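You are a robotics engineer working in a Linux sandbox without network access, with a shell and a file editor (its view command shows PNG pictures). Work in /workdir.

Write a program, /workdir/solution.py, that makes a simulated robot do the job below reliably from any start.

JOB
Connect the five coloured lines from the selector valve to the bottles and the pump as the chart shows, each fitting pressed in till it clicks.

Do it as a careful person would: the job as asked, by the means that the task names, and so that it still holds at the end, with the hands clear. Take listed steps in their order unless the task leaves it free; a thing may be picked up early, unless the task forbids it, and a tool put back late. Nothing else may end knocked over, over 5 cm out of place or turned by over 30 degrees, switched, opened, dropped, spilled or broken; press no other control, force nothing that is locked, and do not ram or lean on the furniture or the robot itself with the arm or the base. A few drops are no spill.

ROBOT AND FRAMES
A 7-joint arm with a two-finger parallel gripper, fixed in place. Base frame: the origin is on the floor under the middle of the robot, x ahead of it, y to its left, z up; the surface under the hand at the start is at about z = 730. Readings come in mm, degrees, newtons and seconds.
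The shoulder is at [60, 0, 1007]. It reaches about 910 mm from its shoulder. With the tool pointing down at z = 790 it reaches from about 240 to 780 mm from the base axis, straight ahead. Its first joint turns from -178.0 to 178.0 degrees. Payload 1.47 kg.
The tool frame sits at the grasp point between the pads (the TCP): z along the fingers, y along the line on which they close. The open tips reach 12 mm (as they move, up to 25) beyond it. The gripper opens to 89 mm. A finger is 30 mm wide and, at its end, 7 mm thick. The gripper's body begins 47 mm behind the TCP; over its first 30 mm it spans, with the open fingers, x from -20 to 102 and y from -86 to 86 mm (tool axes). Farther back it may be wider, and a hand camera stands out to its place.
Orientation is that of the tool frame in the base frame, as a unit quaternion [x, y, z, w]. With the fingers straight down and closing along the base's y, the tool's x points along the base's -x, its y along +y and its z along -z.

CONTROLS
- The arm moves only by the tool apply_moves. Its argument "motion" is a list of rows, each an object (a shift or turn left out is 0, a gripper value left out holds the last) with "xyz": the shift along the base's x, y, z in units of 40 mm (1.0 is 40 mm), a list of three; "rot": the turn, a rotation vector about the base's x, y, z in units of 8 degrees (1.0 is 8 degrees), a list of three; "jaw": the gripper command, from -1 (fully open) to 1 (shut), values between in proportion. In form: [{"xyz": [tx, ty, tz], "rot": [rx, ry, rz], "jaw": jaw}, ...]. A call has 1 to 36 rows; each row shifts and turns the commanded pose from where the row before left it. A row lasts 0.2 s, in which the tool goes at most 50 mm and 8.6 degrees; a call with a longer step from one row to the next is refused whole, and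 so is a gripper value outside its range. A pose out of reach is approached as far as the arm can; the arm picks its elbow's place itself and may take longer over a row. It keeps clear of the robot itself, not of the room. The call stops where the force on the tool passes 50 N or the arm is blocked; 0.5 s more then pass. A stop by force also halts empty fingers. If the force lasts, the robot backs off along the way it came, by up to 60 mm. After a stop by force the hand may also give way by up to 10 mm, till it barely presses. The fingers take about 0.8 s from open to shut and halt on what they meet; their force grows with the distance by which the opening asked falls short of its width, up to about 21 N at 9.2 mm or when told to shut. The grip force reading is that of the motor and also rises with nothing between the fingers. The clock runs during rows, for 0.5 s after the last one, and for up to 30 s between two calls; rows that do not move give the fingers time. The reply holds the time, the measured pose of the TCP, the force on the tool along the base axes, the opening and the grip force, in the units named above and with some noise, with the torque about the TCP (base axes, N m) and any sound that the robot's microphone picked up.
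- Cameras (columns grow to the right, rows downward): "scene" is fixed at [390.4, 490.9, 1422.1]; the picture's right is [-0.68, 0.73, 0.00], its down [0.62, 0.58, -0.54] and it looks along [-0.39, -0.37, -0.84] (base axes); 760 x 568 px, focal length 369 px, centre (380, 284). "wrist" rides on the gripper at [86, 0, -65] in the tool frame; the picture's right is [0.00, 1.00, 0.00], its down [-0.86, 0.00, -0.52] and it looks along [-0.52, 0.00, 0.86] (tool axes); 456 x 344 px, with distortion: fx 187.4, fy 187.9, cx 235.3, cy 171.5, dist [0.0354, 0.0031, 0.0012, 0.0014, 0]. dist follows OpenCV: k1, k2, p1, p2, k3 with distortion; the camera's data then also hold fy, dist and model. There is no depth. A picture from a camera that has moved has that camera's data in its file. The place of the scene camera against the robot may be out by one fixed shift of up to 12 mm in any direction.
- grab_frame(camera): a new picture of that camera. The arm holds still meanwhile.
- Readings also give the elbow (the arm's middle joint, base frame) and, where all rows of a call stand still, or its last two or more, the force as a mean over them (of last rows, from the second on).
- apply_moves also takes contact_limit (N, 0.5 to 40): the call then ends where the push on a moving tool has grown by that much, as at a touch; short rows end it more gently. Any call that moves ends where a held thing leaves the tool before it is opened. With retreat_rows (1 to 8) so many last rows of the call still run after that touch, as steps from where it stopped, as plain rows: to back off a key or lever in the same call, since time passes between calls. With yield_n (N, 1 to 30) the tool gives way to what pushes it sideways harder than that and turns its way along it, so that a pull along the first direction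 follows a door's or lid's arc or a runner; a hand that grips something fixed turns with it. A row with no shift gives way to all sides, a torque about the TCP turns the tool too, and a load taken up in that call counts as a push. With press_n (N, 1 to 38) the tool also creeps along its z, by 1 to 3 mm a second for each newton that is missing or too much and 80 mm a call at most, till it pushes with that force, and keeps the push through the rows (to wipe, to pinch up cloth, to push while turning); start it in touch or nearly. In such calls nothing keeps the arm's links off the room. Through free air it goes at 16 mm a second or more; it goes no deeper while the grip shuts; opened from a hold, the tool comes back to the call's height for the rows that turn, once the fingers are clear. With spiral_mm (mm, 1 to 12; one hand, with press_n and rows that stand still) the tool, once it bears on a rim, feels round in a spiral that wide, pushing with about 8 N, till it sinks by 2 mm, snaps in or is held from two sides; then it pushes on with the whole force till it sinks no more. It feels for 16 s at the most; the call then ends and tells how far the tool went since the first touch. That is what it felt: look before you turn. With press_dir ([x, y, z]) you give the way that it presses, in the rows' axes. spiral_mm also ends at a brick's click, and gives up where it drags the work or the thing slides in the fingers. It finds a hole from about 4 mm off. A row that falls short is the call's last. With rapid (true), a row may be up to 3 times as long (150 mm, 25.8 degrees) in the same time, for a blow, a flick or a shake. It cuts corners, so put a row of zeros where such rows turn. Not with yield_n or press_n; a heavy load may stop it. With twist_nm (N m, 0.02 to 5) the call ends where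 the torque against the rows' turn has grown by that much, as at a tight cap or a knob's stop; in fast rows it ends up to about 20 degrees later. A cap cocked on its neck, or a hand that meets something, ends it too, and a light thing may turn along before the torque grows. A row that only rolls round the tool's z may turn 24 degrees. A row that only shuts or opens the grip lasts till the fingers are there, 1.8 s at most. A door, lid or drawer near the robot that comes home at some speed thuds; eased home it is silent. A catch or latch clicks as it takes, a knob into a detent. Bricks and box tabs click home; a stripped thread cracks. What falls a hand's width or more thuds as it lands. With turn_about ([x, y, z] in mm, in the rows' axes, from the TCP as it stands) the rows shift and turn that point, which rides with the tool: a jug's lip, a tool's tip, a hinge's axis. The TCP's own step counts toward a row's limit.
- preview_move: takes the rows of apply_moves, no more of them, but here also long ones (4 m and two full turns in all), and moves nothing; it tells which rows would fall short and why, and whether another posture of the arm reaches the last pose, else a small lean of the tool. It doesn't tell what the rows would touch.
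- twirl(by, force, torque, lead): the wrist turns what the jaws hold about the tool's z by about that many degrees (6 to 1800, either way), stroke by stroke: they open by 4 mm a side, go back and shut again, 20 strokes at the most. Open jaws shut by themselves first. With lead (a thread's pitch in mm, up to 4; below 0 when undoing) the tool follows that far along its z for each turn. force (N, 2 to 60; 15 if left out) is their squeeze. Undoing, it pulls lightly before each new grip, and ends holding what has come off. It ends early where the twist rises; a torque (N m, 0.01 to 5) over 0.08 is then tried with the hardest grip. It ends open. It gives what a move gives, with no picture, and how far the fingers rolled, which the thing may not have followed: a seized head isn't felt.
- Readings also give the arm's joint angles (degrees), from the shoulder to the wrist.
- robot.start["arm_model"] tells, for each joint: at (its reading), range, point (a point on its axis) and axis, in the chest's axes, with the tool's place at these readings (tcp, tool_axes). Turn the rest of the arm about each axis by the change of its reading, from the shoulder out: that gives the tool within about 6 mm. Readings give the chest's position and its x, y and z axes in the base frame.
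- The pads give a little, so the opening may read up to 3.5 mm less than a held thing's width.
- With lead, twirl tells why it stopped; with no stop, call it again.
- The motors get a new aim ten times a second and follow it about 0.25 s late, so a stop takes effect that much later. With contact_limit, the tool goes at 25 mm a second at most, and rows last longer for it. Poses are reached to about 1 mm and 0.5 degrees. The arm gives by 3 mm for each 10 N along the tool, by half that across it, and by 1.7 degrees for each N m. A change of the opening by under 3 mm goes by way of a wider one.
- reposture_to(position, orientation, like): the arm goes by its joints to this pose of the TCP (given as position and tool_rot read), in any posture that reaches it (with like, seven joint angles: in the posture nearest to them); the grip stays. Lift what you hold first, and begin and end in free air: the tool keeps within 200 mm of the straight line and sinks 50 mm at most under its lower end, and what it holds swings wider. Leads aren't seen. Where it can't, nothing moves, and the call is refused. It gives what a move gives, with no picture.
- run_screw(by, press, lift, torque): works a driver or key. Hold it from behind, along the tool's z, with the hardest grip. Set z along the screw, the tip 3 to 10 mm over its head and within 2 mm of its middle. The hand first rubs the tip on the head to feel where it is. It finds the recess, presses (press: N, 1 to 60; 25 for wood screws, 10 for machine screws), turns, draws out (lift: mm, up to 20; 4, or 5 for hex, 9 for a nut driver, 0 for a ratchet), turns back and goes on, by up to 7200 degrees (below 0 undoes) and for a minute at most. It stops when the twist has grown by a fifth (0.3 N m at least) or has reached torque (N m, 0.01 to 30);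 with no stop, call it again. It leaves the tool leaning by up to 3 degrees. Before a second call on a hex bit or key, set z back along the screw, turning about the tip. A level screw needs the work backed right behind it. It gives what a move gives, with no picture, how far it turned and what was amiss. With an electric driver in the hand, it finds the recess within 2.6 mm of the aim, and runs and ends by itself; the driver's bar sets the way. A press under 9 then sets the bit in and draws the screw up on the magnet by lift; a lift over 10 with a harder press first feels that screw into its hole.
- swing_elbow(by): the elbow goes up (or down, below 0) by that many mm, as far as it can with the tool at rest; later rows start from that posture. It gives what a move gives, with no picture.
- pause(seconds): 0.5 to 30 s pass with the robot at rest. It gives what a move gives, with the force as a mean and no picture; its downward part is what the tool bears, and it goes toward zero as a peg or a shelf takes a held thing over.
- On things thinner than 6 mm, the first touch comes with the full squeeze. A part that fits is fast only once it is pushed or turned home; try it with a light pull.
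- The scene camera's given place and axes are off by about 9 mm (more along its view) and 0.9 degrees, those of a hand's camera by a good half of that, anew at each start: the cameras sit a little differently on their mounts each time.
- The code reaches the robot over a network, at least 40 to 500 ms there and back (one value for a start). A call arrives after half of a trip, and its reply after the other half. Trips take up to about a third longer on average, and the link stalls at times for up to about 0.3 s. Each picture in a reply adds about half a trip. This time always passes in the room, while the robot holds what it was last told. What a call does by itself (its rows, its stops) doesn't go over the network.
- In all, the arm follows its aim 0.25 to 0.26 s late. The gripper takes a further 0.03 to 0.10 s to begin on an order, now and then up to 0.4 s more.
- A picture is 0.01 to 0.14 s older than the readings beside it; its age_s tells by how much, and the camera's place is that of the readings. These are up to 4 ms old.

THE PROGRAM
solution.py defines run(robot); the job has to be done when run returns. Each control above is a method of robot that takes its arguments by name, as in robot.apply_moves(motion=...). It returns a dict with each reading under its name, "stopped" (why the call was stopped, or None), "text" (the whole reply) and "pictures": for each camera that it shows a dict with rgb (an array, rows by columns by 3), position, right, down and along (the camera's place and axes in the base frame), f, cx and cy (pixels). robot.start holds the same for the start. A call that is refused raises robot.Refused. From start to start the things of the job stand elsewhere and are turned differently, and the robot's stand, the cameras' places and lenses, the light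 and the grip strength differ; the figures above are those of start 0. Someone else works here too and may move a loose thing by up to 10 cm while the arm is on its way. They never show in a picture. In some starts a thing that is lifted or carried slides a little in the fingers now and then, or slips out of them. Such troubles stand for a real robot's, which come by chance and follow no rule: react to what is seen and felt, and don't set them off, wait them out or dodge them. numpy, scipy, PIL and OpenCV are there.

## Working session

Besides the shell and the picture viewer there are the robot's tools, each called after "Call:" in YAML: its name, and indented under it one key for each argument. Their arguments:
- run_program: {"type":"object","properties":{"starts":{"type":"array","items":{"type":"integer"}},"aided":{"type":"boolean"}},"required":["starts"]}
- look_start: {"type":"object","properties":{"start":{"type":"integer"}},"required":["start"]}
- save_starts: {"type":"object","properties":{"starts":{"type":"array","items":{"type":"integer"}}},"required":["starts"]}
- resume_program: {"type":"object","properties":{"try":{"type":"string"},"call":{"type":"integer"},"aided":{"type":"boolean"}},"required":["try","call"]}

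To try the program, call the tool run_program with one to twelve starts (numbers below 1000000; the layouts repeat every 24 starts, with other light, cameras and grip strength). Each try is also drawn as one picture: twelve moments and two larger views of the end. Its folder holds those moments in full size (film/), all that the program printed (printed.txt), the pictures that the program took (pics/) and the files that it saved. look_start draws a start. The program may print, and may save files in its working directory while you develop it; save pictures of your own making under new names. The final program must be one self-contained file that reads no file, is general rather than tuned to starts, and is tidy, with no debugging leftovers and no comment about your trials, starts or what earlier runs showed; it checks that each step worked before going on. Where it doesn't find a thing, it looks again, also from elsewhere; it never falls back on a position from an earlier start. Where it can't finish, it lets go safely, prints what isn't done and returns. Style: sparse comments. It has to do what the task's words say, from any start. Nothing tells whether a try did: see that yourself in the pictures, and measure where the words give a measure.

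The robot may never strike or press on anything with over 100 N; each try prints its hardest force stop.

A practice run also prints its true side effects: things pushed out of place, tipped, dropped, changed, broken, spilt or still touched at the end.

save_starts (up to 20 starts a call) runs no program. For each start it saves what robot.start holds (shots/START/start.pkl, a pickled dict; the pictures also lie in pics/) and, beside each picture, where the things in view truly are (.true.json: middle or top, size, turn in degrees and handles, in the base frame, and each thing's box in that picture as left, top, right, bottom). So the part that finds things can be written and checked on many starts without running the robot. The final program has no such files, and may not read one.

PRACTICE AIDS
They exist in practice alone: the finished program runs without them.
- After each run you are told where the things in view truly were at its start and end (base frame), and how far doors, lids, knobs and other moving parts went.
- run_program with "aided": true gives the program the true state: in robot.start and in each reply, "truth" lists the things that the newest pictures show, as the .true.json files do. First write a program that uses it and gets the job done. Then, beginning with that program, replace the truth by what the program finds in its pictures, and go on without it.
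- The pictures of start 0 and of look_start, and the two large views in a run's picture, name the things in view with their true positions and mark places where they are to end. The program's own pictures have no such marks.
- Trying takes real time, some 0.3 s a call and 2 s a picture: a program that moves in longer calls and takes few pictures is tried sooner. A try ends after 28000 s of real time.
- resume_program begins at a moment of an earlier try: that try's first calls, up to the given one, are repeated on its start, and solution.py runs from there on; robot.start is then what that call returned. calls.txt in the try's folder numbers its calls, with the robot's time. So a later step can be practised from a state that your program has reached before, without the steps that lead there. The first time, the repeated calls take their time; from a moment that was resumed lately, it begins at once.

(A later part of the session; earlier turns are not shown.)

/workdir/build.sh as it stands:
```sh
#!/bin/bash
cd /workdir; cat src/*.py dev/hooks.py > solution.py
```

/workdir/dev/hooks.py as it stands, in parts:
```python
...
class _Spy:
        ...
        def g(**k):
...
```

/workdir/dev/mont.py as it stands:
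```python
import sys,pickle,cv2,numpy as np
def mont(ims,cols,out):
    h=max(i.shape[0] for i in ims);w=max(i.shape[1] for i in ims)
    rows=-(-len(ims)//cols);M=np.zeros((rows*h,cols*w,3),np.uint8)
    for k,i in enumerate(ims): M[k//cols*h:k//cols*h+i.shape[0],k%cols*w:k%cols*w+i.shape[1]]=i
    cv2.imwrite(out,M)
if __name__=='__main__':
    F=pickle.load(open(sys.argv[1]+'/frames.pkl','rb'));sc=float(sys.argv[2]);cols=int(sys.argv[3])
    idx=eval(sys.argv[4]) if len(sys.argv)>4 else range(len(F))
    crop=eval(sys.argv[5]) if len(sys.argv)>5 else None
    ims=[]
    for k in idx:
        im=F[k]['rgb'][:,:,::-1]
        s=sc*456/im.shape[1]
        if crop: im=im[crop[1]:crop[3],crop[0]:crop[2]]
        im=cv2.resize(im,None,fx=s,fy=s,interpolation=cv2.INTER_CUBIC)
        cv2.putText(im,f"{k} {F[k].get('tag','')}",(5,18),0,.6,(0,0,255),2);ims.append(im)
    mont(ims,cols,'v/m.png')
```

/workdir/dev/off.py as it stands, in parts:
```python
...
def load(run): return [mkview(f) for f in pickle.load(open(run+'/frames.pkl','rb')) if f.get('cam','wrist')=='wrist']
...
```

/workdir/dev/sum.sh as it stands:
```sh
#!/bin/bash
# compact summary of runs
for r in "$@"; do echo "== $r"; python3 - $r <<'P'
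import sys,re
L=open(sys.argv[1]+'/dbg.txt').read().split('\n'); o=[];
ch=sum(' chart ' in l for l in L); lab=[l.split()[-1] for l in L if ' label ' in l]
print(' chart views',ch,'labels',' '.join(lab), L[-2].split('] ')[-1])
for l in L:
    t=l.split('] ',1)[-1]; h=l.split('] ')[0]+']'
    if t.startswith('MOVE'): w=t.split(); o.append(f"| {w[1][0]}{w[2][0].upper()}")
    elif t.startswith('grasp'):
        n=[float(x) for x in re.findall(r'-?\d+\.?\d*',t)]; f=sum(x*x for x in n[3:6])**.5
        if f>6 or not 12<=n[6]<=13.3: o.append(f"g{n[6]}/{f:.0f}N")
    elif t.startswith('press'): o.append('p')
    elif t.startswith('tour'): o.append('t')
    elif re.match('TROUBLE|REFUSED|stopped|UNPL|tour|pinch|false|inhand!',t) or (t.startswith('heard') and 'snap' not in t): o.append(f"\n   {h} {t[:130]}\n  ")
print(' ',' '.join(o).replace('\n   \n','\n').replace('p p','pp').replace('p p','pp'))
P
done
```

Call:
save_starts:
  starts: [3000,3001,3002,3003,3004,3005,3006,3007,3008,3009,3010,3011,3012,3013,3014,3015,3016,3017,3018,3019]

```text
shots/3000: start.pkl, pics/000_scene.true.json, pics/000_wrist.true.json
shots/3001: start.pkl, pics/000_scene.true.json, pics/000_wrist.true.json
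shots/3002: start.pkl, pics/000_scene.true.json, pics/000_wrist.true.json
shots/3003: start.pkl, pics/000_scene.true.json, pics/000_wrist.true.json
shots/3004: start.pkl, pics/000_scene.true.json, pics/000_wrist.true.json
shots/3005: start.pkl, pics/000_scene.true.json, pics/000_wrist.true.json
shots/3006: start.pkl, pics/000_scene.true.json, pics/000_wrist.true.json
shots/3007: start.pkl, pics/000_scene.true.json, pics/000_wrist.true.json
shots/3008: start.pkl, pics/000_scene.true.json, pics/000_wrist.true.json
shots/3009: start.pkl, pics/000_scene.true.json, pics/000_wrist.true.json
shots/3010: start.pkl, pics/000_scene.true.json, pics/000_wrist.true.json
shots/3011: start.pkl, pics/000_scene.true.json, pics/000_wrist.true.json
shots/3012: start.pkl, pics/000_scene.true.json, pics/000_wrist.true.json
shots/3013: start.pkl, pics/000_scene.true.json, pics/000_wrist.true.json
shots/3014: start.pkl, pics/000_scene.true.json, pics/000_wrist.true.json
shots/3015: start.pkl, pics/000_scene.true.json, pics/000_wrist.true.json
shots/3016: start.pkl, pics/000_scene.true.json, pics/000_wrist.true.json
shots/3017: start.pkl, pics/000_scene.true.json, pics/000_wrist.true.json
shots/3018: start.pkl, pics/000_scene.true.json, pics/000_wrist.true.json
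shots/3019: start.pkl, pics/000_scene.true.json, pics/000_wrist.true.json
```

Call:
save_starts:
  starts: [3020,3021,3022,3023,3024,3025,3026,3027,3028,3029,3030,3031,3032,3033,3034,3035,3036,3037,3038,3039]

```text
shots/3020: start.pkl, pics/000_scene.true.json, pics/000_wrist.true.json
shots/3021: start.pkl, pics/000_scene.true.json, pics/000_wrist.true.json
shots/3022: start.pkl, pics/000_scene.true.json, pics/000_wrist.true.json
shots/3023: start.pkl, pics/000_scene.true.json, pics/000_wrist.true.json
shots/3024: start.pkl, pics/000_scene.true.json, pics/000_wrist.true.json
shots/3025: start.pkl, pics/000_scene.true.json, pics/000_wrist.true.json
shots/3026: start.pkl, pics/000_scene.true.json, pics/000_wrist.true.json
shots/3027: start.pkl, pics/000_scene.true.json, pics/000_wrist.true.json
shots/3028: start.pkl, pics/000_scene.true.json, pics/000_wrist.true.json
shots/3029: start.pkl, pics/000_scene.true.json, pics/000_wrist.true.json
shots/3030: start.pkl, pics/000_scene.true.json, pics/000_wrist.true.json
shots/3031: start.pkl, pics/000_scene.true.json, pics/000_wrist.true.json
shots/3032: start.pkl, pics/000_scene.true.json, pics/000_wrist.true.json
shots/3033: start.pkl, pics/000_scene.true.json, pics/000_wrist.true.json
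shots/3034: start.pkl, pics/000_scene.true.json, pics/000_wrist.true.json
shots/3035: start.pkl, pics/000_scene.true.json, pics/000_wrist.true.json
shots/3036: start.pkl, pics/000_scene.true.json, pics/000_wrist.true.json
shots/3037: start.pkl, pics/000_scene.true.json, pics/000_wrist.true.json
shots/3038: start.pkl, pics/000_scene.true.json, pics/000_wrist.true.json
shots/3039: start.pkl, pics/000_scene.true.json, pics/000_wrist.true.json
```

Call:
save_starts:
  starts: [3040,3041,3042,3043,3044,3045,3046,3047,3048,3049,3050,3051,3052,3053,3054,3055,3056,3057,3058,3059]

```text
shots/3040: start.pkl, pics/000_scene.true.json, pics/000_wrist.true.json
shots/3041: start.pkl, pics/000_scene.true.json, pics/000_wrist.true.json
shots/3042: start.pkl, pics/000_scene.true.json, pics/000_wrist.true.json
shots/3043: start.pkl, pics/000_scene.true.json, pics/000_wrist.true.json
shots/3044: start.pkl, pics/000_scene.true.json, pics/000_wrist.true.json
shots/3045: start.pkl, pics/000_scene.true.json, pics/000_wrist.true.json
shots/3046: start.pkl, pics/000_scene.true.json, pics/000_wrist.true.json
shots/3047: start.pkl, pics/000_scene.true.json, pics/000_wrist.true.json
shots/3048: start.pkl, pics/000_scene.true.json, pics/000_wrist.true.json
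shots/3049: start.pkl, pics/000_scene.true.json, pics/000_wrist.true.json
shots/3050: start.pkl, pics/000_scene.true.json, pics/000_wrist.true.json
shots/3051: start.pkl, pics/000_scene.true.json, pics/000_wrist.true.json
shots/3052: start.pkl, pics/000_scene.true.json, pics/000_wrist.true.json
shots/3053: start.pkl, pics/000_scene.true.json, pics/000_wrist.true.json
shots/3054: start.pkl, pics/000_scene.true.json, pics/000_wrist.true.json
shots/3055: start.pkl, pics/000_scene.true.json, pics/000_wrist.true.json
shots/3056: start.pkl, pics/000_scene.true.json, pics/000_wrist.true.json
shots/3057: start.pkl, pics/000_scene.true.json, pics/000_wrist.true.json
shots/3058: start.pkl, pics/000_scene.true.json, pics/000_wrist.true.json
shots/3059: start.pkl, pics/000_scene.true.json, pics/000_wrist.true.json
```

Call:
save_starts:
  starts: [3060,3061,3062,3063,3064,3065,3066,3067,3068,3069,3070,3071,3072,3073,3074,3075,3076,3077,3078,3079]

```text
shots/3060: start.pkl, pics/000_scene.true.json, pics/000_wrist.true.json
shots/3061: start.pkl, pics/000_scene.true.json, pics/000_wrist.true.json
shots/3062: start.pkl, pics/000_scene.true.json, pics/000_wrist.true.json
shots/3063: start.pkl, pics/000_scene.true.json, pics/000_wrist.true.json
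shots/3064: start.pkl, pics/000_scene.true.json, pics/000_wrist.true.json
shots/3065: start.pkl, pics/000_scene.true.json, pics/000_wrist.true.json
shots/3066: start.pkl, pics/000_scene.true.json, pics/000_wrist.true.json
shots/3067: start.pkl, pics/000_scene.true.json, pics/000_wrist.true.json
shots/3068: start.pkl, pics/000_scene.true.json, pics/000_wrist.true.json
shots/3069: start.pkl, pics/000_scene.true.json, pics/000_wrist.true.json
shots/3070: start.pkl, pics/000_scene.true.json, pics/000_wrist.true.json
shots/3071: start.pkl, pics/000_scene.true.json, pics/000_wrist.true.json
shots/3072: start.pkl, pics/000_scene.true.json, pics/000_wrist.true.json
shots/3073: start.pkl, pics/000_scene.true.json, pics/000_wrist.true.json
shots/3074: start.pkl, pics/000_scene.true.json, pics/000_wrist.true.json
shots/3075: start.pkl, pics/000_scene.true.json, pics/000_wrist.true.json
shots/3076: start.pkl, pics/000_scene.true.json, pics/000_wrist.true.json
shots/3077: start.pkl, pics/000_scene.true.json, pics/000_wrist.true.json
shots/3078: start.pkl, pics/000_scene.true.json, pics/000_wrist.true.json
shots/3079: start.pkl, pics/000_scene.true.json, pics/000_wrist.true.json
```

Call:
save_starts:
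  starts: [3080,3081,3082,3083,3084,3085,3086,3087,3088,3089,3090,3091,3092,3093,3094,3095,3096,3097,3098,3099]

```text
shots/3080: start.pkl, pics/000_scene.true.json, pics/000_wrist.true.json
shots/3081: start.pkl, pics/000_scene.true.json, pics/000_wrist.true.json
shots/3082: start.pkl, pics/000_scene.true.json, pics/000_wrist.true.json
shots/3083: start.pkl, pics/000_scene.true.json, pics/000_wrist.true.json
shots/3084: start.pkl, pics/000_scene.true.json, pics/000_wrist.true.json
shots/3085: start.pkl, pics/000_scene.true.json, pics/000_wrist.true.json
shots/3086: start.pkl, pics/000_scene.true.json, pics/000_wrist.true.json
shots/3087: start.pkl, pics/000_scene.true.json, pics/000_wrist.true.json
shots/3088: start.pkl, pics/000_scene.true.json, pics/000_wrist.true.json
shots/3089: start.pkl, pics/000_scene.true.json, pics/000_wrist.true.json
shots/3090: start.pkl, pics/000_scene.true.json, pics/000_wrist.true.json
shots/3091: start.pkl, pics/000_scene.true.json, pics/000_wrist.true.json
shots/3092: start.pkl, pics/000_scene.true.json, pics/000_wrist.true.json
shots/3093: start.pkl, pics/000_scene.true.json, pics/000_wrist.true.json
shots/3094: start.pkl, pics/000_scene.true.json, pics/000_wrist.true.json
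shots/3095: start.pkl, pics/000_scene.true.json, pics/000_wrist.true.json
shots/3096: start.pkl, pics/000_scene.true.json, pics/000_wrist.true.json
shots/3097: start.pkl, pics/000_scene.true.json, pics/000_wrist.true.json
shots/3098: start.pkl, pics/000_scene.true.json, pics/000_wrist.true.json
shots/3099: start.pkl, pics/000_scene.true.json, pics/000_wrist.true.json
```

Call:
save_starts:
  starts: [3100,3101,3102,3103,3104,3105,3106,3107,3108,3109,3110,3111,3112,3113,3114,3115,3116,3117,3118,3119]

```text
shots/3100: start.pkl, pics/000_scene.true.json, pics/000_wrist.true.json
shots/3101: start.pkl, pics/000_scene.true.json, pics/000_wrist.true.json
shots/3102: start.pkl, pics/000_scene.true.json, pics/000_wrist.true.json
shots/3103: start.pkl, pics/000_scene.true.json, pics/000_wrist.true.json
shots/3104: start.pkl, pics/000_scene.true.json, pics/000_wrist.true.json
shots/3105: start.pkl, pics/000_scene.true.json, pics/000_wrist.true.json
shots/3106: start.pkl, pics/000_scene.true.json, pics/000_wrist.true.json
shots/3107: start.pkl, pics/000_scene.true.json, pics/000_wrist.true.json
shots/3108: start.pkl, pics/000_scene.true.json, pics/000_wrist.true.json
shots/3109: start.pkl, pics/000_scene.true.json, pics/000_wrist.true.json
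shots/3110: start.pkl, pics/000_scene.true.json, pics/000_wrist.true.json
shots/3111: start.pkl, pics/000_scene.true.json, pics/000_wrist.true.json
shots/3112: start.pkl, pics/000_scene.true.json, pics/000_wrist.true.json
shots/3113: start.pkl, pics/000_scene.true.json, pics/000_wrist.true.json
shots/3114: start.pkl, pics/000_scene.true.json, pics/000_wrist.true.json
shots/3115: start.pkl, pics/000_scene.true.json, pics/000_wrist.true.json
shots/3116: start.pkl, pics/000_scene.true.json, pics/000_wrist.true.json
shots/3117: start.pkl, pics/000_scene.true.json, pics/000_wrist.true.json
shots/3118: start.pkl, pics/000_scene.true.json, pics/000_wrist.true.json
shots/3119: start.pkl, pics/000_scene.true.json, pics/000_wrist.true.json
```

```bash
cd /workdir && cat > dev/t2.py <<'E'
from off import *
rows=[]
for s in list(range(3000,3120))+[99,33,34]:
    p=f'shots/{s}/pics/000_wrist.png' if s>=3000 else glob.glob(f'runs/*_start{s}/pics/000_wrist.png')[0]
    im=cv2.imread(p)[:,:,::-1].astype(np.float32); g=im.mean(2); top=g[:210]
    hand=np.median(im[336:,200:270].reshape(-1,3),0)
    lit=im[(im.min(2)>45)&(im.max(2)<245)]; c=lit/lit.mean(1,keepdims=True); c=np.median(c[np.abs(c-1).max(1)<.12],0)
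    gx=np.abs(np.diff(g[300:,170:300],axis=0)).max(0).mean()/hand.mean()
    noise=np.median(np.abs(g-cv2.blur(g,(3,3))))
    rows.append((s,np.median(top),(top>245).mean(),hand.mean(),c[0]-c[2],c[1]-1,gx,noise))
R=np.array(rows); print(R[-3:])
for k,n in enumerate('median clip hand r-b g sharp noise'.split(),1):
    o=R[:-3][R[:-3,k].argsort()]; f=lambda a:' '.join(f'{int(r[0])}({int(r[0])%24}):{r[k]:.3g}' for r in a)
    print(n,'LOW',f(o[:4]),'| HIGH',f(o[::-1][:5]))
E
python3 dev/t2.py
```

```text
[[ 99.   192.     0.12 197.33   0.06   0.     0.33   0.93]
 [ 33.   124.     0.02 147.67   0.11   0.     0.64   0.89]
 [ 34.    96.67   0.    97.67  -0.12  -0.01   0.37   0.63]]
median LOW 3116(20):86 3061(13):92 3084(12):92 3106(10):92.3 | HIGH 3104(8):182 3118(22):177 3041(17):172 3050(2):166 3067(19):165
clip LOW 3000(0):0 3002(2):0 3012(12):0 3015(15):0 | HIGH 3104(8):0.111 3037(13):0.0396 3075(3):0.0328 3027(3):0.026 3091(19):0.0218
hand LOW 3021(21):90.7 3069(21):96.7 3059(11):99.3 3063(15):108 | HIGH 3044(20):232 3050(2):223 3118(22):222 3041(17):220 3043(19):216
r-b LOW 3047(23):-0.154 3038(14):-0.127 3053(5):-0.117 3097(1):-0.108 | HIGH 3043(19):0.192 3084(12):0.123 3061(13):0.121 3024(0):0.112 3027(3):0.104
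g LOW 3043(19):-0.0217 3056(8):-0.0108 3040(16):-0.00543 3001(1):-0.00415 | HIGH 3045(21):0.0364 3026(2):0.0356 3053(5):0.0352 3075(3):0.0311 3090(18):0.0309
sharp LOW 3025(1):0.0745 3070(22):0.128 3040(16):0.131 3038(14):0.134 | HIGH 3017(17):0.857 3109(13):0.813 3013(13):0.81 3047(23):0.728 3006(6):0.658
noise LOW 3108(12):0.556 3018(18):0.593 3061(13):0.593 3038(14):0.593 | HIGH 3013(13):0.926 3118(22):0.889 3111(15):0.889 3104(8):0.852 3079(7):0.852
```

```bash
cd /workdir && grep -B4 -A6 "came down" runs/022_start96/dbg.txt | cut -c1-200; python3 - <<'E'
import pickle
for n in pickle.load(open('/workdir/runs/022_start96/log.pkl','rb'))['notes']:
    if 814<=n[0]<=821: print(n[:6])
E
./build.sh
```

```text
[805 1118s v71] seen {'green': [([-89, 234, 6], 92, 4, 0.85), ([-83, -164, 6], -89, 4, 0.84)]}
[805 1118s v71] costs [('g', 234, '5', 30), ('g', 234, 'bottle', -14), ('g', -164, 'bottle', -14)] cover {'green': 0.0}
[805 1118s v71] MOVE green bottle grip (4, -6) hi [-320, 0, 390] via [-145, -175, 220] front [-114, -171, 162] yaw -14
[818 1138s v73] fresh 0.86 [-0.09  0.41  0.01] 2 4
[819 1140s v73] TROUBLE the fingers came down on something
[838 1162s v76] seen {'green': [([-89, 234, 7], 92, 4, 0.85), ([-83, -163, 7], -89, 4, 0.84)]}
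[838 1162s v76] costs [('g', 234, '5', 29), ('g', 234, 'bottle', -14), ('g', -163, 'bottle', -12)] cover {'green': 0.0}
[838 1162s v76] MOVE green bottle grip (16, 0) hi [-320, 0, 390] via [-145, -175, 220] front [-113, -171, 166] yaw -14
[851 1182s v78] fresh 0.85 [-0.36 -0.28  0.38] 7 4
[854 1189s v78] touch [ 0.19  0.44 -0.04] [0.22 0.11 1.  ]
[855 1190s v78] grasp [ 0.39  0.34 -0.04] [0.12 0.06 0.4 ] 12.6
(814, 'reposture_to', 1134.4, [287.3, 425.6, 919.9], [-0.6, 0.8, -0.4], 22.3)
(815, 'reposture_to', 1135.5, [287.9, 425.1, 856.2], [-0.3, 0.2, -0.5], 22.3)
(816, 'reposture_to', 1136.6, [287.0, 425.1, 791.9], [0.7, -0.2, -0.3], 22.3)
(817, 'pause', 1137.8, [287.2, 425.1, 792.4], [0.24, 0.39, 0.12], 22.3)
(819, 'apply_moves', 1140.5, [288.6, 428.7, 777.7], [-6.33, -12.59, 26.07], 22.3)
(820, 'apply_moves', 1141.4, [288.5, 428.7, 777.7], [-5.74, -12.44, 26.12], 22.3)
(821, 'apply_moves', 1143.6, [282.7, 421.0, 807.7], [-0.36, -0.1, -0.05], 22.3)
```

Call:
run_program:
  starts: [99,3104,3118,3116,3047,3043,3025,3038]

```text
start 99: the program ran to its end; ended at 1462 s after 1150 calls; force stops 0; side effects: none; picture: runs/029_start99/film.png
truly, at the start (base frame, mm): red line middle [138.0, 409.0, 732.0]; red fitting middle [8.0, 560.0, 736.0], turned 41.0 degrees; red fitting middle [269.0, 258.0, 736.0], turned 41.0 degrees; white line middle [262.0, 456.0, 733.0]; white fitting middle [153.0, 624.0, 736.0], turned 37.0 degrees; white fitting middle [364.0, 284.0, 736.0], turned 32.0 degrees; yellow line middle [161.0, 459.0, 732.0]; yellow fitting middle [32.0, 612.0, 736.0], turned 40.0 degrees; yellow fitting middle [290.0, 307.0, 736.0], turned 40.0 degrees; blue line middle [206.0, 516.0, 732.0]; blue fitting middle [66.0, 657.0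, 736.0], turned 44.0 degrees; blue fitting middle [346.0, 377.0, 736.0], turned 36.0 degrees; green line middle [237.0, 559.0, 732.0]; green fitting middle [104.0, 709.0, 736.0], turned 42.0 degrees; green fitting middle [369.0, 410.0, 736.0], turned 42.0 degrees; line chart middle [493.0, 687.0, 863.0], turned -61.0 degrees
truly, at the end (base frame, mm): red line middle [325.0, 660.0, 881.0]; red fitting middle [226.0, 685.0, 850.0], turned 67.0 degrees; red fitting middle [291.0, 631.0, 800.0], turned -120.0 degrees; white line middle [345.0, 575.0, 823.0]; white fitting middle [357.0, 489.0, 840.0], turned 40.0 degrees; white fitting middle [334.0, 624.0, 801.0], turned 157.0 degrees; yellow line middle [425.0, 471.0, 869.0]; yellow fitting middle [342.0, 580.0, 800.0], turned 51.0 degrees; yellow fitting middle [423.0, 339.0, 850.0], turned -169.0 degrees; blue line middle [213.0, 681.0, 814.0]; blue fitting middle [270.0, 592.0, 800.0], turned -171.0 degrees; blue fitting middle [166.0, 746.0, 850.0], turned -113.0 degrees; green line middle [398.0, 556.0, 882.0]; green fitting middle [302.0, 560.0, 800.0], turned 48.0 degrees; green fitting middle [444.0, 453.0, 850.0], turned -125.0 degrees; manifold cover middle [46.0, 902.0, 739.0], turned -45.0 degrees
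All five lines are connected.

start 3104: the program ran to its end; ended at 1435 s after 1019 calls; force stops 0; side effects: none; picture: runs/029_start3104/film.png
truly, at the start (base frame, mm): red line middle [97.0, 458.0, 732.0]; red fitting middle [241.0, 319.0, 736.0], turned 46.0 degrees; white line middle [168.0, 467.0, 732.0]; white fitting middle [319.0, 337.0, 736.0], turned 45.0 degrees; yellow line middle [127.0, 531.0, 733.0]; yellow fitting middle [223.0, 363.0, 736.0], turned 11.0 degrees; blue line middle [172.0, 551.0, 732.0]; blue fitting middle [313.0, 409.0, 736.0], turned 45.0 degrees; green line middle [189.0, 585.0, 732.0]; green fitting middle [331.0, 444.0, 736.0], turned 45.0 degrees; tip rack middle [605.0, 315.0, 757.0], turned -45.0 degrees; tube block middle [663.0, 264.0, 745.0], turned -45.0 degrees
truly, at the end (base frame, mm): red line middle [267.0, 684.0, 853.0]; red fitting middle [190.0, 721.0, 850.0], turned 67.0 degrees; red fitting middle [255.0, 667.0, 800.0], turned -113.0 degrees; white line middle [360.0, 623.0, 892.0]; white fitting middle [300.0, 660.0, 800.0], turned 54.0 degrees; white fitting middle [322.0, 524.0, 841.0], turned -134.0 degrees; yellow line middle [394.0, 507.0, 859.0]; yellow fitting middle [306.0, 616.0, 800.0], turned 53.0 degrees; yellow fitting middle [388.0, 374.0, 850.0], turned -161.0 degrees; blue line middle [177.0, 733.0, 830.0]; blue fitting middle [235.0, 627.0, 800.0], turned -164.0 degrees; blue fitting middle [131.0, 781.0, 850.0], turned -113.0 degrees; green line middle [354.0, 528.0, 822.0]; green fitting middle [409.0, 489.0, 850.0], turned 61.0 degrees; green fitting middle [266.0, 595.0, 800.0], turned 151.0 degrees; line chart middle [521.0, 722.0, 863.0], turned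 -40.0 degrees
All five lines are connected.

start 3118: the program ran to its end; ended at 1612 s after 1299 calls; force stops 0; side effects: none; picture: runs/029_start3118/film.png
truly, at the start (base frame, mm): red line middle [80.0, 473.0, 732.0]; red fitting middle [-56.0, 620.0, 736.0], turned 43.0 degrees; red fitting middle [215.0, 326.0, 736.0], turned 43.0 degrees; white line middle [119.0, 498.0, 732.0]; white fitting middle [-22.0, 640.0, 736.0], turned 45.0 degrees; white fitting middle [261.0, 357.0, 736.0], turned 45.0 degrees; yellow line middle [137.0, 533.0, 732.0]; yellow fitting middle [-4.0, 675.0, 736.0], turned 45.0 degrees; yellow fitting middle [279.0, 392.0, 736.0], turned 45.0 degrees; blue line middle [172.0, 551.0, 732.0]; blue fitting middle [30.0, 692.0, 736.0], turned 45.0 degrees; blue fitting middle [313.0, 409.0, 736.0], turned 45.0 degrees; green line middle [202.0, 584.0, 732.0]; green fitting middle [63.0, 727.0, 736.0], turned 44.0 degrees; green fitting middle [342.0, 440.0, 736.0], turned 44.0 degrees; tip rack middle [605.0, 315.0, 757.0], turned -45.0 degrees
truly, at the end (base frame, mm): red line middle [267.0, 685.0, 850.0]; red fitting middle [190.0, 721.0, 850.0], turned 68.0 degrees; red fitting middle [255.0, 667.0, 800.0], turned -112.0 degrees; white line middle [364.0, 619.0, 888.0]; white fitting middle [300.0, 660.0, 800.0], turned 8.0 degrees; white fitting middle [322.0, 524.0, 840.0], turned -134.0 degrees; yellow line middle [395.0, 509.0, 860.0]; yellow fitting middle [306.0, 616.0, 800.0], turned 55.0 degrees; yellow fitting middle [389.0, 374.0, 850.0], turned -161.0 degrees; blue line middle [124.0, 875.0, 734.0]; blue fitting middle [81.0, 699.0, 736.0], turned -166.0 degrees; blue fitting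 middle [208.0, 978.0, 738.0], turned -147.0 degrees; green line middle [344.0, 544.0, 863.0]; green fitting middle [266.0, 595.0, 800.0], turned 55.0 degrees; green fitting middle [409.0, 489.0, 850.0], turned -125.0 degrees; manifold cover middle [11.0, 937.0, 739.0], turned -45.0 degrees
blue line: the arm has no way there
blue line: the arm has no way there
blue line: the arm has no way there
blue line: the arm has no way there
blue line: the arm has no way there
blue line: the arm has no way there
blue line: the fingers missed the tube
blue line: the arm has no way there
Not connected: the blue line(s).

start 3116: the program ran to its end; ended at 1336 s after 1074 calls; force stops 0; side effects: none; picture: runs/029_start3116/film.png
truly, at the start (base frame, mm): red line middle [103.0, 443.0, 732.0]; red fitting middle [-42.0, 581.0, 736.0], turned 46.0 degrees; red fitting middle [248.0, 305.0, 736.0], turned 46.0 degrees; white line middle [156.0, 462.0, 732.0]; white fitting middle [15.0, 603.0, 736.0], turned 45.0 degrees; white fitting middle [295.0, 320.0, 736.0], turned 44.0 degrees; yellow line middle [200.0, 419.0, 734.0]; yellow fitting middle [85.0, 581.0, 736.0], turned -144.0 degrees; yellow fitting middle [324.0, 262.0, 736.0], turned 38.0 degrees; blue line middle [200.0, 499.0, 732.0]; blue fitting middle [61.0, 643.0, 736.0], turned 44.0 degrees; blue fitting middle [338.0, 355.0, 736.0], turned 44.0 degrees; green line middle [232.0, 549.0, 732.0]; green fitting middle [83.0, 682.0, 736.0], turned 48.0 degrees; green fitting middle [382.0, 417.0, 736.0], turned 48.0 degrees
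truly, at the end (base frame, mm): red line middle [325.0, 667.0, 879.0]; red fitting middle [226.0, 685.0, 850.0], turned 67.0 degrees; red fitting middle [290.0, 631.0, 800.0], turned -120.0 degrees; white line middle [334.0, 566.0, 824.0]; white fitting middle [335.0, 624.0, 800.0], turned 32.0 degrees; white fitting middle [357.0, 489.0, 841.0], turned -138.0 degrees; yellow line middle [394.0, 449.0, 840.0]; yellow fitting middle [342.0, 580.0, 800.0], turned -38.0 degrees; yellow fitting middle [424.0, 339.0, 850.0], turned -123.0 degrees; blue line middle [217.0, 684.0, 822.0]; blue fitting middle [166.0, 746.0, 850.0], turned 67.0 degrees; blue fitting middle [270.0, 592.0, 800.0], turned -80.0 degrees; green line middle [358.0, 474.0, 837.0]; green fitting middle [444.0, 454.0, 850.0], turned 61.0 degrees; green fitting middle [302.0, 560.0, 800.0], turned 137.0 degrees; manifold cover middle [46.0, 902.0, 739.0], turned -45.0 degrees
All five lines are connected.

start 3047: the program ran to its end; ended at 1430 s after 1050 calls; force stops 0; side effects: none; picture: runs/029_start3047/film.png
truly, at the start (base frame, mm): red line middle [158.0, 440.0, 734.0]; red fitting middle [-8.0, 548.0, 736.0], turned 51.0 degrees; red fitting middle [326.0, 333.0, 736.0], turned 54.0 degrees; white line middle [108.0, 467.0, 732.0]; white fitting middle [-29.0, 613.0, 736.0], turned 45.0 degrees; white fitting middle [243.0, 320.0, 736.0], turned 43.0 degrees; yellow line middle [165.0, 441.0, 732.0]; yellow fitting middle [48.0, 603.0, 736.0], turned 38.0 degrees; yellow fitting middle [288.0, 283.0, 736.0], turned 42.0 degrees; blue line middle [148.0, 532.0, 732.0]; blue fitting middle [18.0, 683.0, 736.0], turned 41.0 degrees; blue fitting middle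 [279.0, 380.0, 736.0], turned 41.0 degrees; green line middle [183.0, 573.0, 732.0]; green fitting middle [46.0, 718.0, 736.0], turned 43.0 degrees; green fitting middle [320.0, 427.0, 736.0], turned 43.0 degrees
truly, at the end (base frame, mm): red line middle [289.0, 712.0, 865.0]; red fitting middle [190.0, 720.0, 850.0], turned 68.0 degrees; red fitting middle [255.0, 667.0, 800.0], turned -111.0 degrees; white line middle [299.0, 630.0, 842.0]; white fitting middle [300.0, 660.0, 800.0], turned 69.0 degrees; white fitting middle [322.0, 525.0, 840.0], turned -133.0 degrees; yellow line middle [394.0, 501.0, 859.0]; yellow fitting middle [306.0, 616.0, 800.0], turned 8.0 degrees; yellow fitting middle [388.0, 374.0, 850.0], turned -159.0 degrees; blue line middle [187.0, 701.0, 822.0]; blue fitting middle [130.0, 781.0, 850.0], turned 68.0 degrees; blue fitting middle [235.0, 627.0, 800.0], turned -117.0 degrees; green line middle [341.0, 532.0, 828.0]; green fitting middle [266.0, 595.0, 800.0], turned 55.0 degrees; green fitting middle [409.0, 489.0, 851.0], turned -117.0 degrees; line chart middle [577.0, 695.0, 863.0], turned -38.0 degrees
All five lines are connected.

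start 3043: the program ran to its end; ended at 1337 s after 1063 calls; force stops 0; side effects: none; picture: runs/029_start3043/film.png
truly, at the start (base frame, mm): red line middle [206.0, 280.0, 732.0]; red fitting middle [71.0, 427.0, 736.0], turned 43.0 degrees; red fitting middle [341.0, 132.0, 736.0], turned 42.0 degrees; white line middle [162.0, 366.0, 732.0]; white fitting middle [20.0, 507.0, 736.0], turned 45.0 degrees; white fitting middle [304.0, 224.0, 736.0], turned 45.0 degrees; yellow line middle [210.0, 378.0, 732.0]; yellow fitting middle [70.0, 520.0, 736.0], turned 46.0 degrees; yellow fitting middle [331.0, 221.0, 736.0], turned 30.0 degrees; blue line middle [278.0, 351.0, 732.0]; blue fitting middle [157.0, 509.0, 736.0], turned 37.0 degrees; blue fitting middle [398.0, 190.0, 736.0], turned 33.0 degrees; green line middle [276.0, 438.0, 732.0]; green fitting middle [146.0, 590.0, 736.0], turned 40.0 degrees; green fitting middle [405.0, 285.0, 736.0], turned 40.0 degrees
truly, at the end (base frame, mm): red line middle [338.0, 539.0, 852.0]; red fitting middle [261.0, 579.0, 850.0], turned 62.0 degrees; red fitting middle [326.0, 525.0, 800.0], turned -158.0 degrees; white line middle [367.0, 448.0, 825.0]; white fitting middle [370.0, 518.0, 800.0], turned 2.0 degrees; white fitting middle [393.0, 382.0, 841.0], turned -161.0 degrees; yellow line middle [410.0, 347.0, 822.0]; yellow fitting middle [459.0, 233.0, 850.0], turned 104.0 degrees; yellow fitting middle [377.0, 474.0, 800.0], turned 168.0 degrees; blue line middle [252.0, 574.0, 817.0]; blue fitting middle [201.0, 640.0, 850.0], turned 68.0 degrees; blue fitting middle [305.0, 485.0, 800.0], turned -101.0 degrees; green line middle [419.0, 401.0, 864.0]; green fitting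 middle [338.0, 454.0, 800.0], turned 19.0 degrees; green fitting middle [479.0, 347.0, 851.0], turned -123.0 degrees; manifold cover middle [81.0, 795.0, 739.0], turned -45.0 degrees
All five lines are connected.

start 3025: the program ran to its end; ended at 1407 s after 1047 calls; force stops 0; side effects: none; picture: runs/029_start3025/film.png
truly, at the start (base frame, mm): red line middle [202.0, 430.0, 732.0]; red fitting middle [64.0, 576.0, 736.0], turned 43.0 degrees; red fitting middle [339.0, 284.0, 736.0], turned 43.0 degrees; white line middle [225.0, 463.0, 732.0]; white fitting middle [84.0, 605.0, 736.0], turned 45.0 degrees; white fitting middle [367.0, 322.0, 736.0], turned 45.0 degrees; yellow line middle [243.0, 498.0, 732.0]; yellow fitting middle [102.0, 639.0, 736.0], turned 45.0 degrees; yellow fitting middle [385.0, 356.0, 736.0], turned 45.0 degrees; blue line middle [278.0, 515.0, 732.0]; blue fitting middle [136.0, 657.0, 736.0], turned 45.0 degrees; blue fitting middle [419.0, 374.0, 736.0], turned 45.0 degrees; green line middle [292.0, 557.0, 732.0]; green fitting middle [146.0, 695.0, 736.0], turned 47.0 degrees; green fitting middle [437.0, 420.0, 736.0], turned 47.0 degrees
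truly, at the end (base frame, mm): red line middle [374.0, 647.0, 857.0]; red fitting middle [296.0, 685.0, 850.0], turned 68.0 degrees; red fitting middle [361.0, 631.0, 800.0], turned -120.0 degrees; white line middle [473.0, 582.0, 887.0]; white fitting middle [406.0, 625.0, 800.0], turned 9.0 degrees; white fitting middle [428.0, 489.0, 841.0], turned -140.0 degrees; yellow line middle [438.0, 453.0, 827.0]; yellow fitting middle [412.0, 580.0, 800.0], turned 53.0 degrees; yellow fitting middle [494.0, 338.0, 851.0], turned -74.0 degrees; blue line middle [288.0, 681.0, 817.0]; blue fitting middle [237.0, 746.0, 851.0], turned 69.0 degrees; blue fitting middle [341.0, 592.0, 800.0], turned -81.0 degrees; green line middle [456.0, 491.0, 820.0]; green fitting middle [515.0, 454.0, 851.0], turned 61.0 degrees; green fitting middle [372.0, 560.0, 800.0], turned 91.0 degrees; manifold cover middle [117.0, 902.0, 739.0], turned -45.0 degrees
All five lines are connected.

start 3038: the program ran to its end; ended at 1447 s after 1007 calls; force stops 0; side effects: none; picture: runs/029_start3038/film.png
truly, at the start (base frame, mm): red line middle [141.0, 360.0, 732.0]; red fitting middle [-9.0, 493.0, 736.0], turned 48.0 degrees; red fitting middle [291.0, 228.0, 736.0], turned 48.0 degrees; white line middle [106.0, 432.0, 732.0]; white fitting middle [-35.0, 574.0, 736.0], turned 45.0 degrees; white fitting middle [247.0, 290.0, 736.0], turned 45.0 degrees; yellow line middle [143.0, 454.0, 732.0]; yellow fitting middle [5.0, 599.0, 736.0], turned 44.0 degrees; yellow fitting middle [281.0, 309.0, 736.0], turned 44.0 degrees; blue line middle [167.0, 485.0, 732.0]; blue fitting middle [27.0, 628.0, 736.0], turned 44.0 degrees; blue fitting middle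 [307.0, 342.0, 736.0], turned 44.0 degrees; green line middle [202.0, 506.0, 732.0]; green fitting middle [63.0, 650.0, 736.0], turned 44.0 degrees; green fitting middle [342.0, 363.0, 736.0], turned 44.0 degrees; tip rack middle [605.0, 244.0, 757.0], turned -45.0 degrees
truly, at the end (base frame, mm): red line middle [266.0, 597.0, 846.0]; red fitting middle [190.0, 650.0, 850.0], turned 68.0 degrees; red fitting middle [255.0, 596.0, 800.0], turned -119.0 degrees; white line middle [369.0, 544.0, 883.0]; white fitting middle [300.0, 589.0, 800.0], turned 10.0 degrees; white fitting middle [322.0, 453.0, 841.0], turned -145.0 degrees; yellow line middle [391.0, 425.0, 853.0]; yellow fitting middle [306.0, 545.0, 800.0], turned -42.0 degrees; yellow fitting middle [389.0, 303.0, 850.0], turned -174.0 degrees; blue line middle [179.0, 658.0, 828.0]; blue fitting middle [235.0, 556.0, 800.0], turned 144.0 degrees; blue fitting middle [131.0, 710.0, 851.0], turned -112.0 degrees; green line middle [353.0, 456.0, 823.0]; green fitting middle [409.0, 418.0, 850.0], turned 50.0 degrees; green fitting middle [266.0, 525.0, 800.0], turned 84.0 degrees; manifold cover middle [11.0, 866.0, 739.0], turned -45.0 degrees
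All five lines are connected.
```

```bash
cd /workdir && ls && ls runs | tail -20 && dev/sum.sh runs/029* 2>&1 | head -150
```

```text
build.sh
dev
final.py
pics
runs
shots
solution.py
src
start0
v
021_start2003
021_start2004
021_start2006
021_start2020
022_start100
022_start104
022_start106
022_start108
022_start110
022_start96
022_start98
022_start99
029_start3025
029_start3038
029_start3043
029_start3047
029_start3104
029_start3116
029_start3118
029_start99
== runs/029_start3025
 chart views 1 labels 0.92 0.91 0.96 0.95 0.92 real time 1082 cpu 78 MB 400
  | yB p t t t | y4 p | wP p | w3 p | rB p | r2 p | bB pp | b1 p | gB p | g5 p
== runs/029_start3038
 chart views 1 labels 0.9 0.9 0.97 0.91 0.88 real time 1035 cpu 79 MB 396
  | yB p | y4 g12.6/8N p | wP g12.9/16N p | w3 p | rB p | r2 p | bB p | b1 p | gB p | g5 p
== runs/029_start3043
 chart views 4 labels 0.92 0.86 0.94 0.92 0.97 real time 1060 cpu 73 MB 401
  
   [117 118s v17] false port Port(kind='pump', point=array([698.7, 125.5, 830. ]), yaw=0.0, name='', colour='', plugged=False)
   | yB p t t t | y4 p | wP p | w3 p | rB p | r2 p | bB p | b1 p | gB pp | g5 p
== runs/029_start3047
 chart views 1 labels 0.88 0.87 0.96 0.96 0.92 real time 1084 cpu 77 MB 373
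  | rB p | r2 p | yB p | y4 g12.5/8N p | wP p | w3 p | bB p | b1 p | gB p | g5 p t
== runs/029_start3104
 chart views 1 labels 0.89 0.87 0.96 0.95 0.91 real time 1039 cpu 78 MB 374
  | yB p | y4 p | wP p | w3 p | rB p | r2 p | bB p | b1 p | gB p | g5 p t
== runs/029_start3116
 chart views 1 labels 0.85 0.84 0.96 0.92 0.87 real time 1137 cpu 76 MB 398
  | yB p | y4 p | wP pp 
   [352 436s v34] TROUBLE sweep 11
   p | w3 g12.8/8N p | rB p | r2 p | bB p | b1 p | gB p | g5 p
== runs/029_start3118
 chart views 4 labels 0.92 0.86 0.98 0.94 0.93 real time 1216 cpu 128 MB 406
  | yB p | y4 p | wP p | w3 p | rB p | r2 p | bB p t 
   [770 986s v73] TROUBLE the arm has no way there
   t 
   [815 1034s v82] TROUBLE the arm has no way there
   t 
   [860 1086s v91] TROUBLE the arm has no way there
   t 
   [905 1137s v100] TROUBLE the arm has no way there
   t 
   [950 1189s v109] TROUBLE the arm has no way there
   t 
   [995 1238s v118] TROUBLE the arm has no way there
   t 
   [1049 1298s v128] pinch 7 21 [ 64.31 763.31 760.43] [73.56 20.    6.  ] 0.0 [-1.01 -4.97  0.48] False
   [1049 1298s v128] TROUBLE the fingers missed the tube
   t 
   [1104 1364s v138] pinch 41 53 [129.17 782.92 875.75] [107.99  20.     0.  ] 13.6 [-0.81 -0.47  0.66] False
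   [1105 1366s v138] heard pop
   [1105 1366s v138] TROUBLE the arm has no way there
   | gB p | g5 p
== runs/029_start99
 chart views 2 labels 0.82 0.71 0.92 0.93 0.88 0.82 real time 1115 cpu 84 MB 408
  
   [95 100s v14] false port Port(kind='pump', point=array([124.39, 783.4 , 830.  ]), yaw=0.0, name='', colour='', plugged=False)
   [101 106s v15] false port Port(kind='pump', point=array([ 42.39, 865.4 , 830.  ]), yaw=0.0, name='', colour='', plugged=False)
   [117 124s v17] false port Port(kind='pump', point=array([665.39, 229.4 , 830.  ]), yaw=0.0, name='', colour='', plugged=False)
   | yB p | y4 g12.9/9N p | rB p | r2 p | wP p 
   [637 808s v64] pinch 7 70 [146.43 366.85 756.91] [40.04  0.    0.  ] 2.8 [0.07 0.09 0.01] True
   | w3 p | bB p | b1 p | gB 
   [974 1239s v92] REFUSED reposture_to it found no way there; nothing moved
   p | g5 p
```

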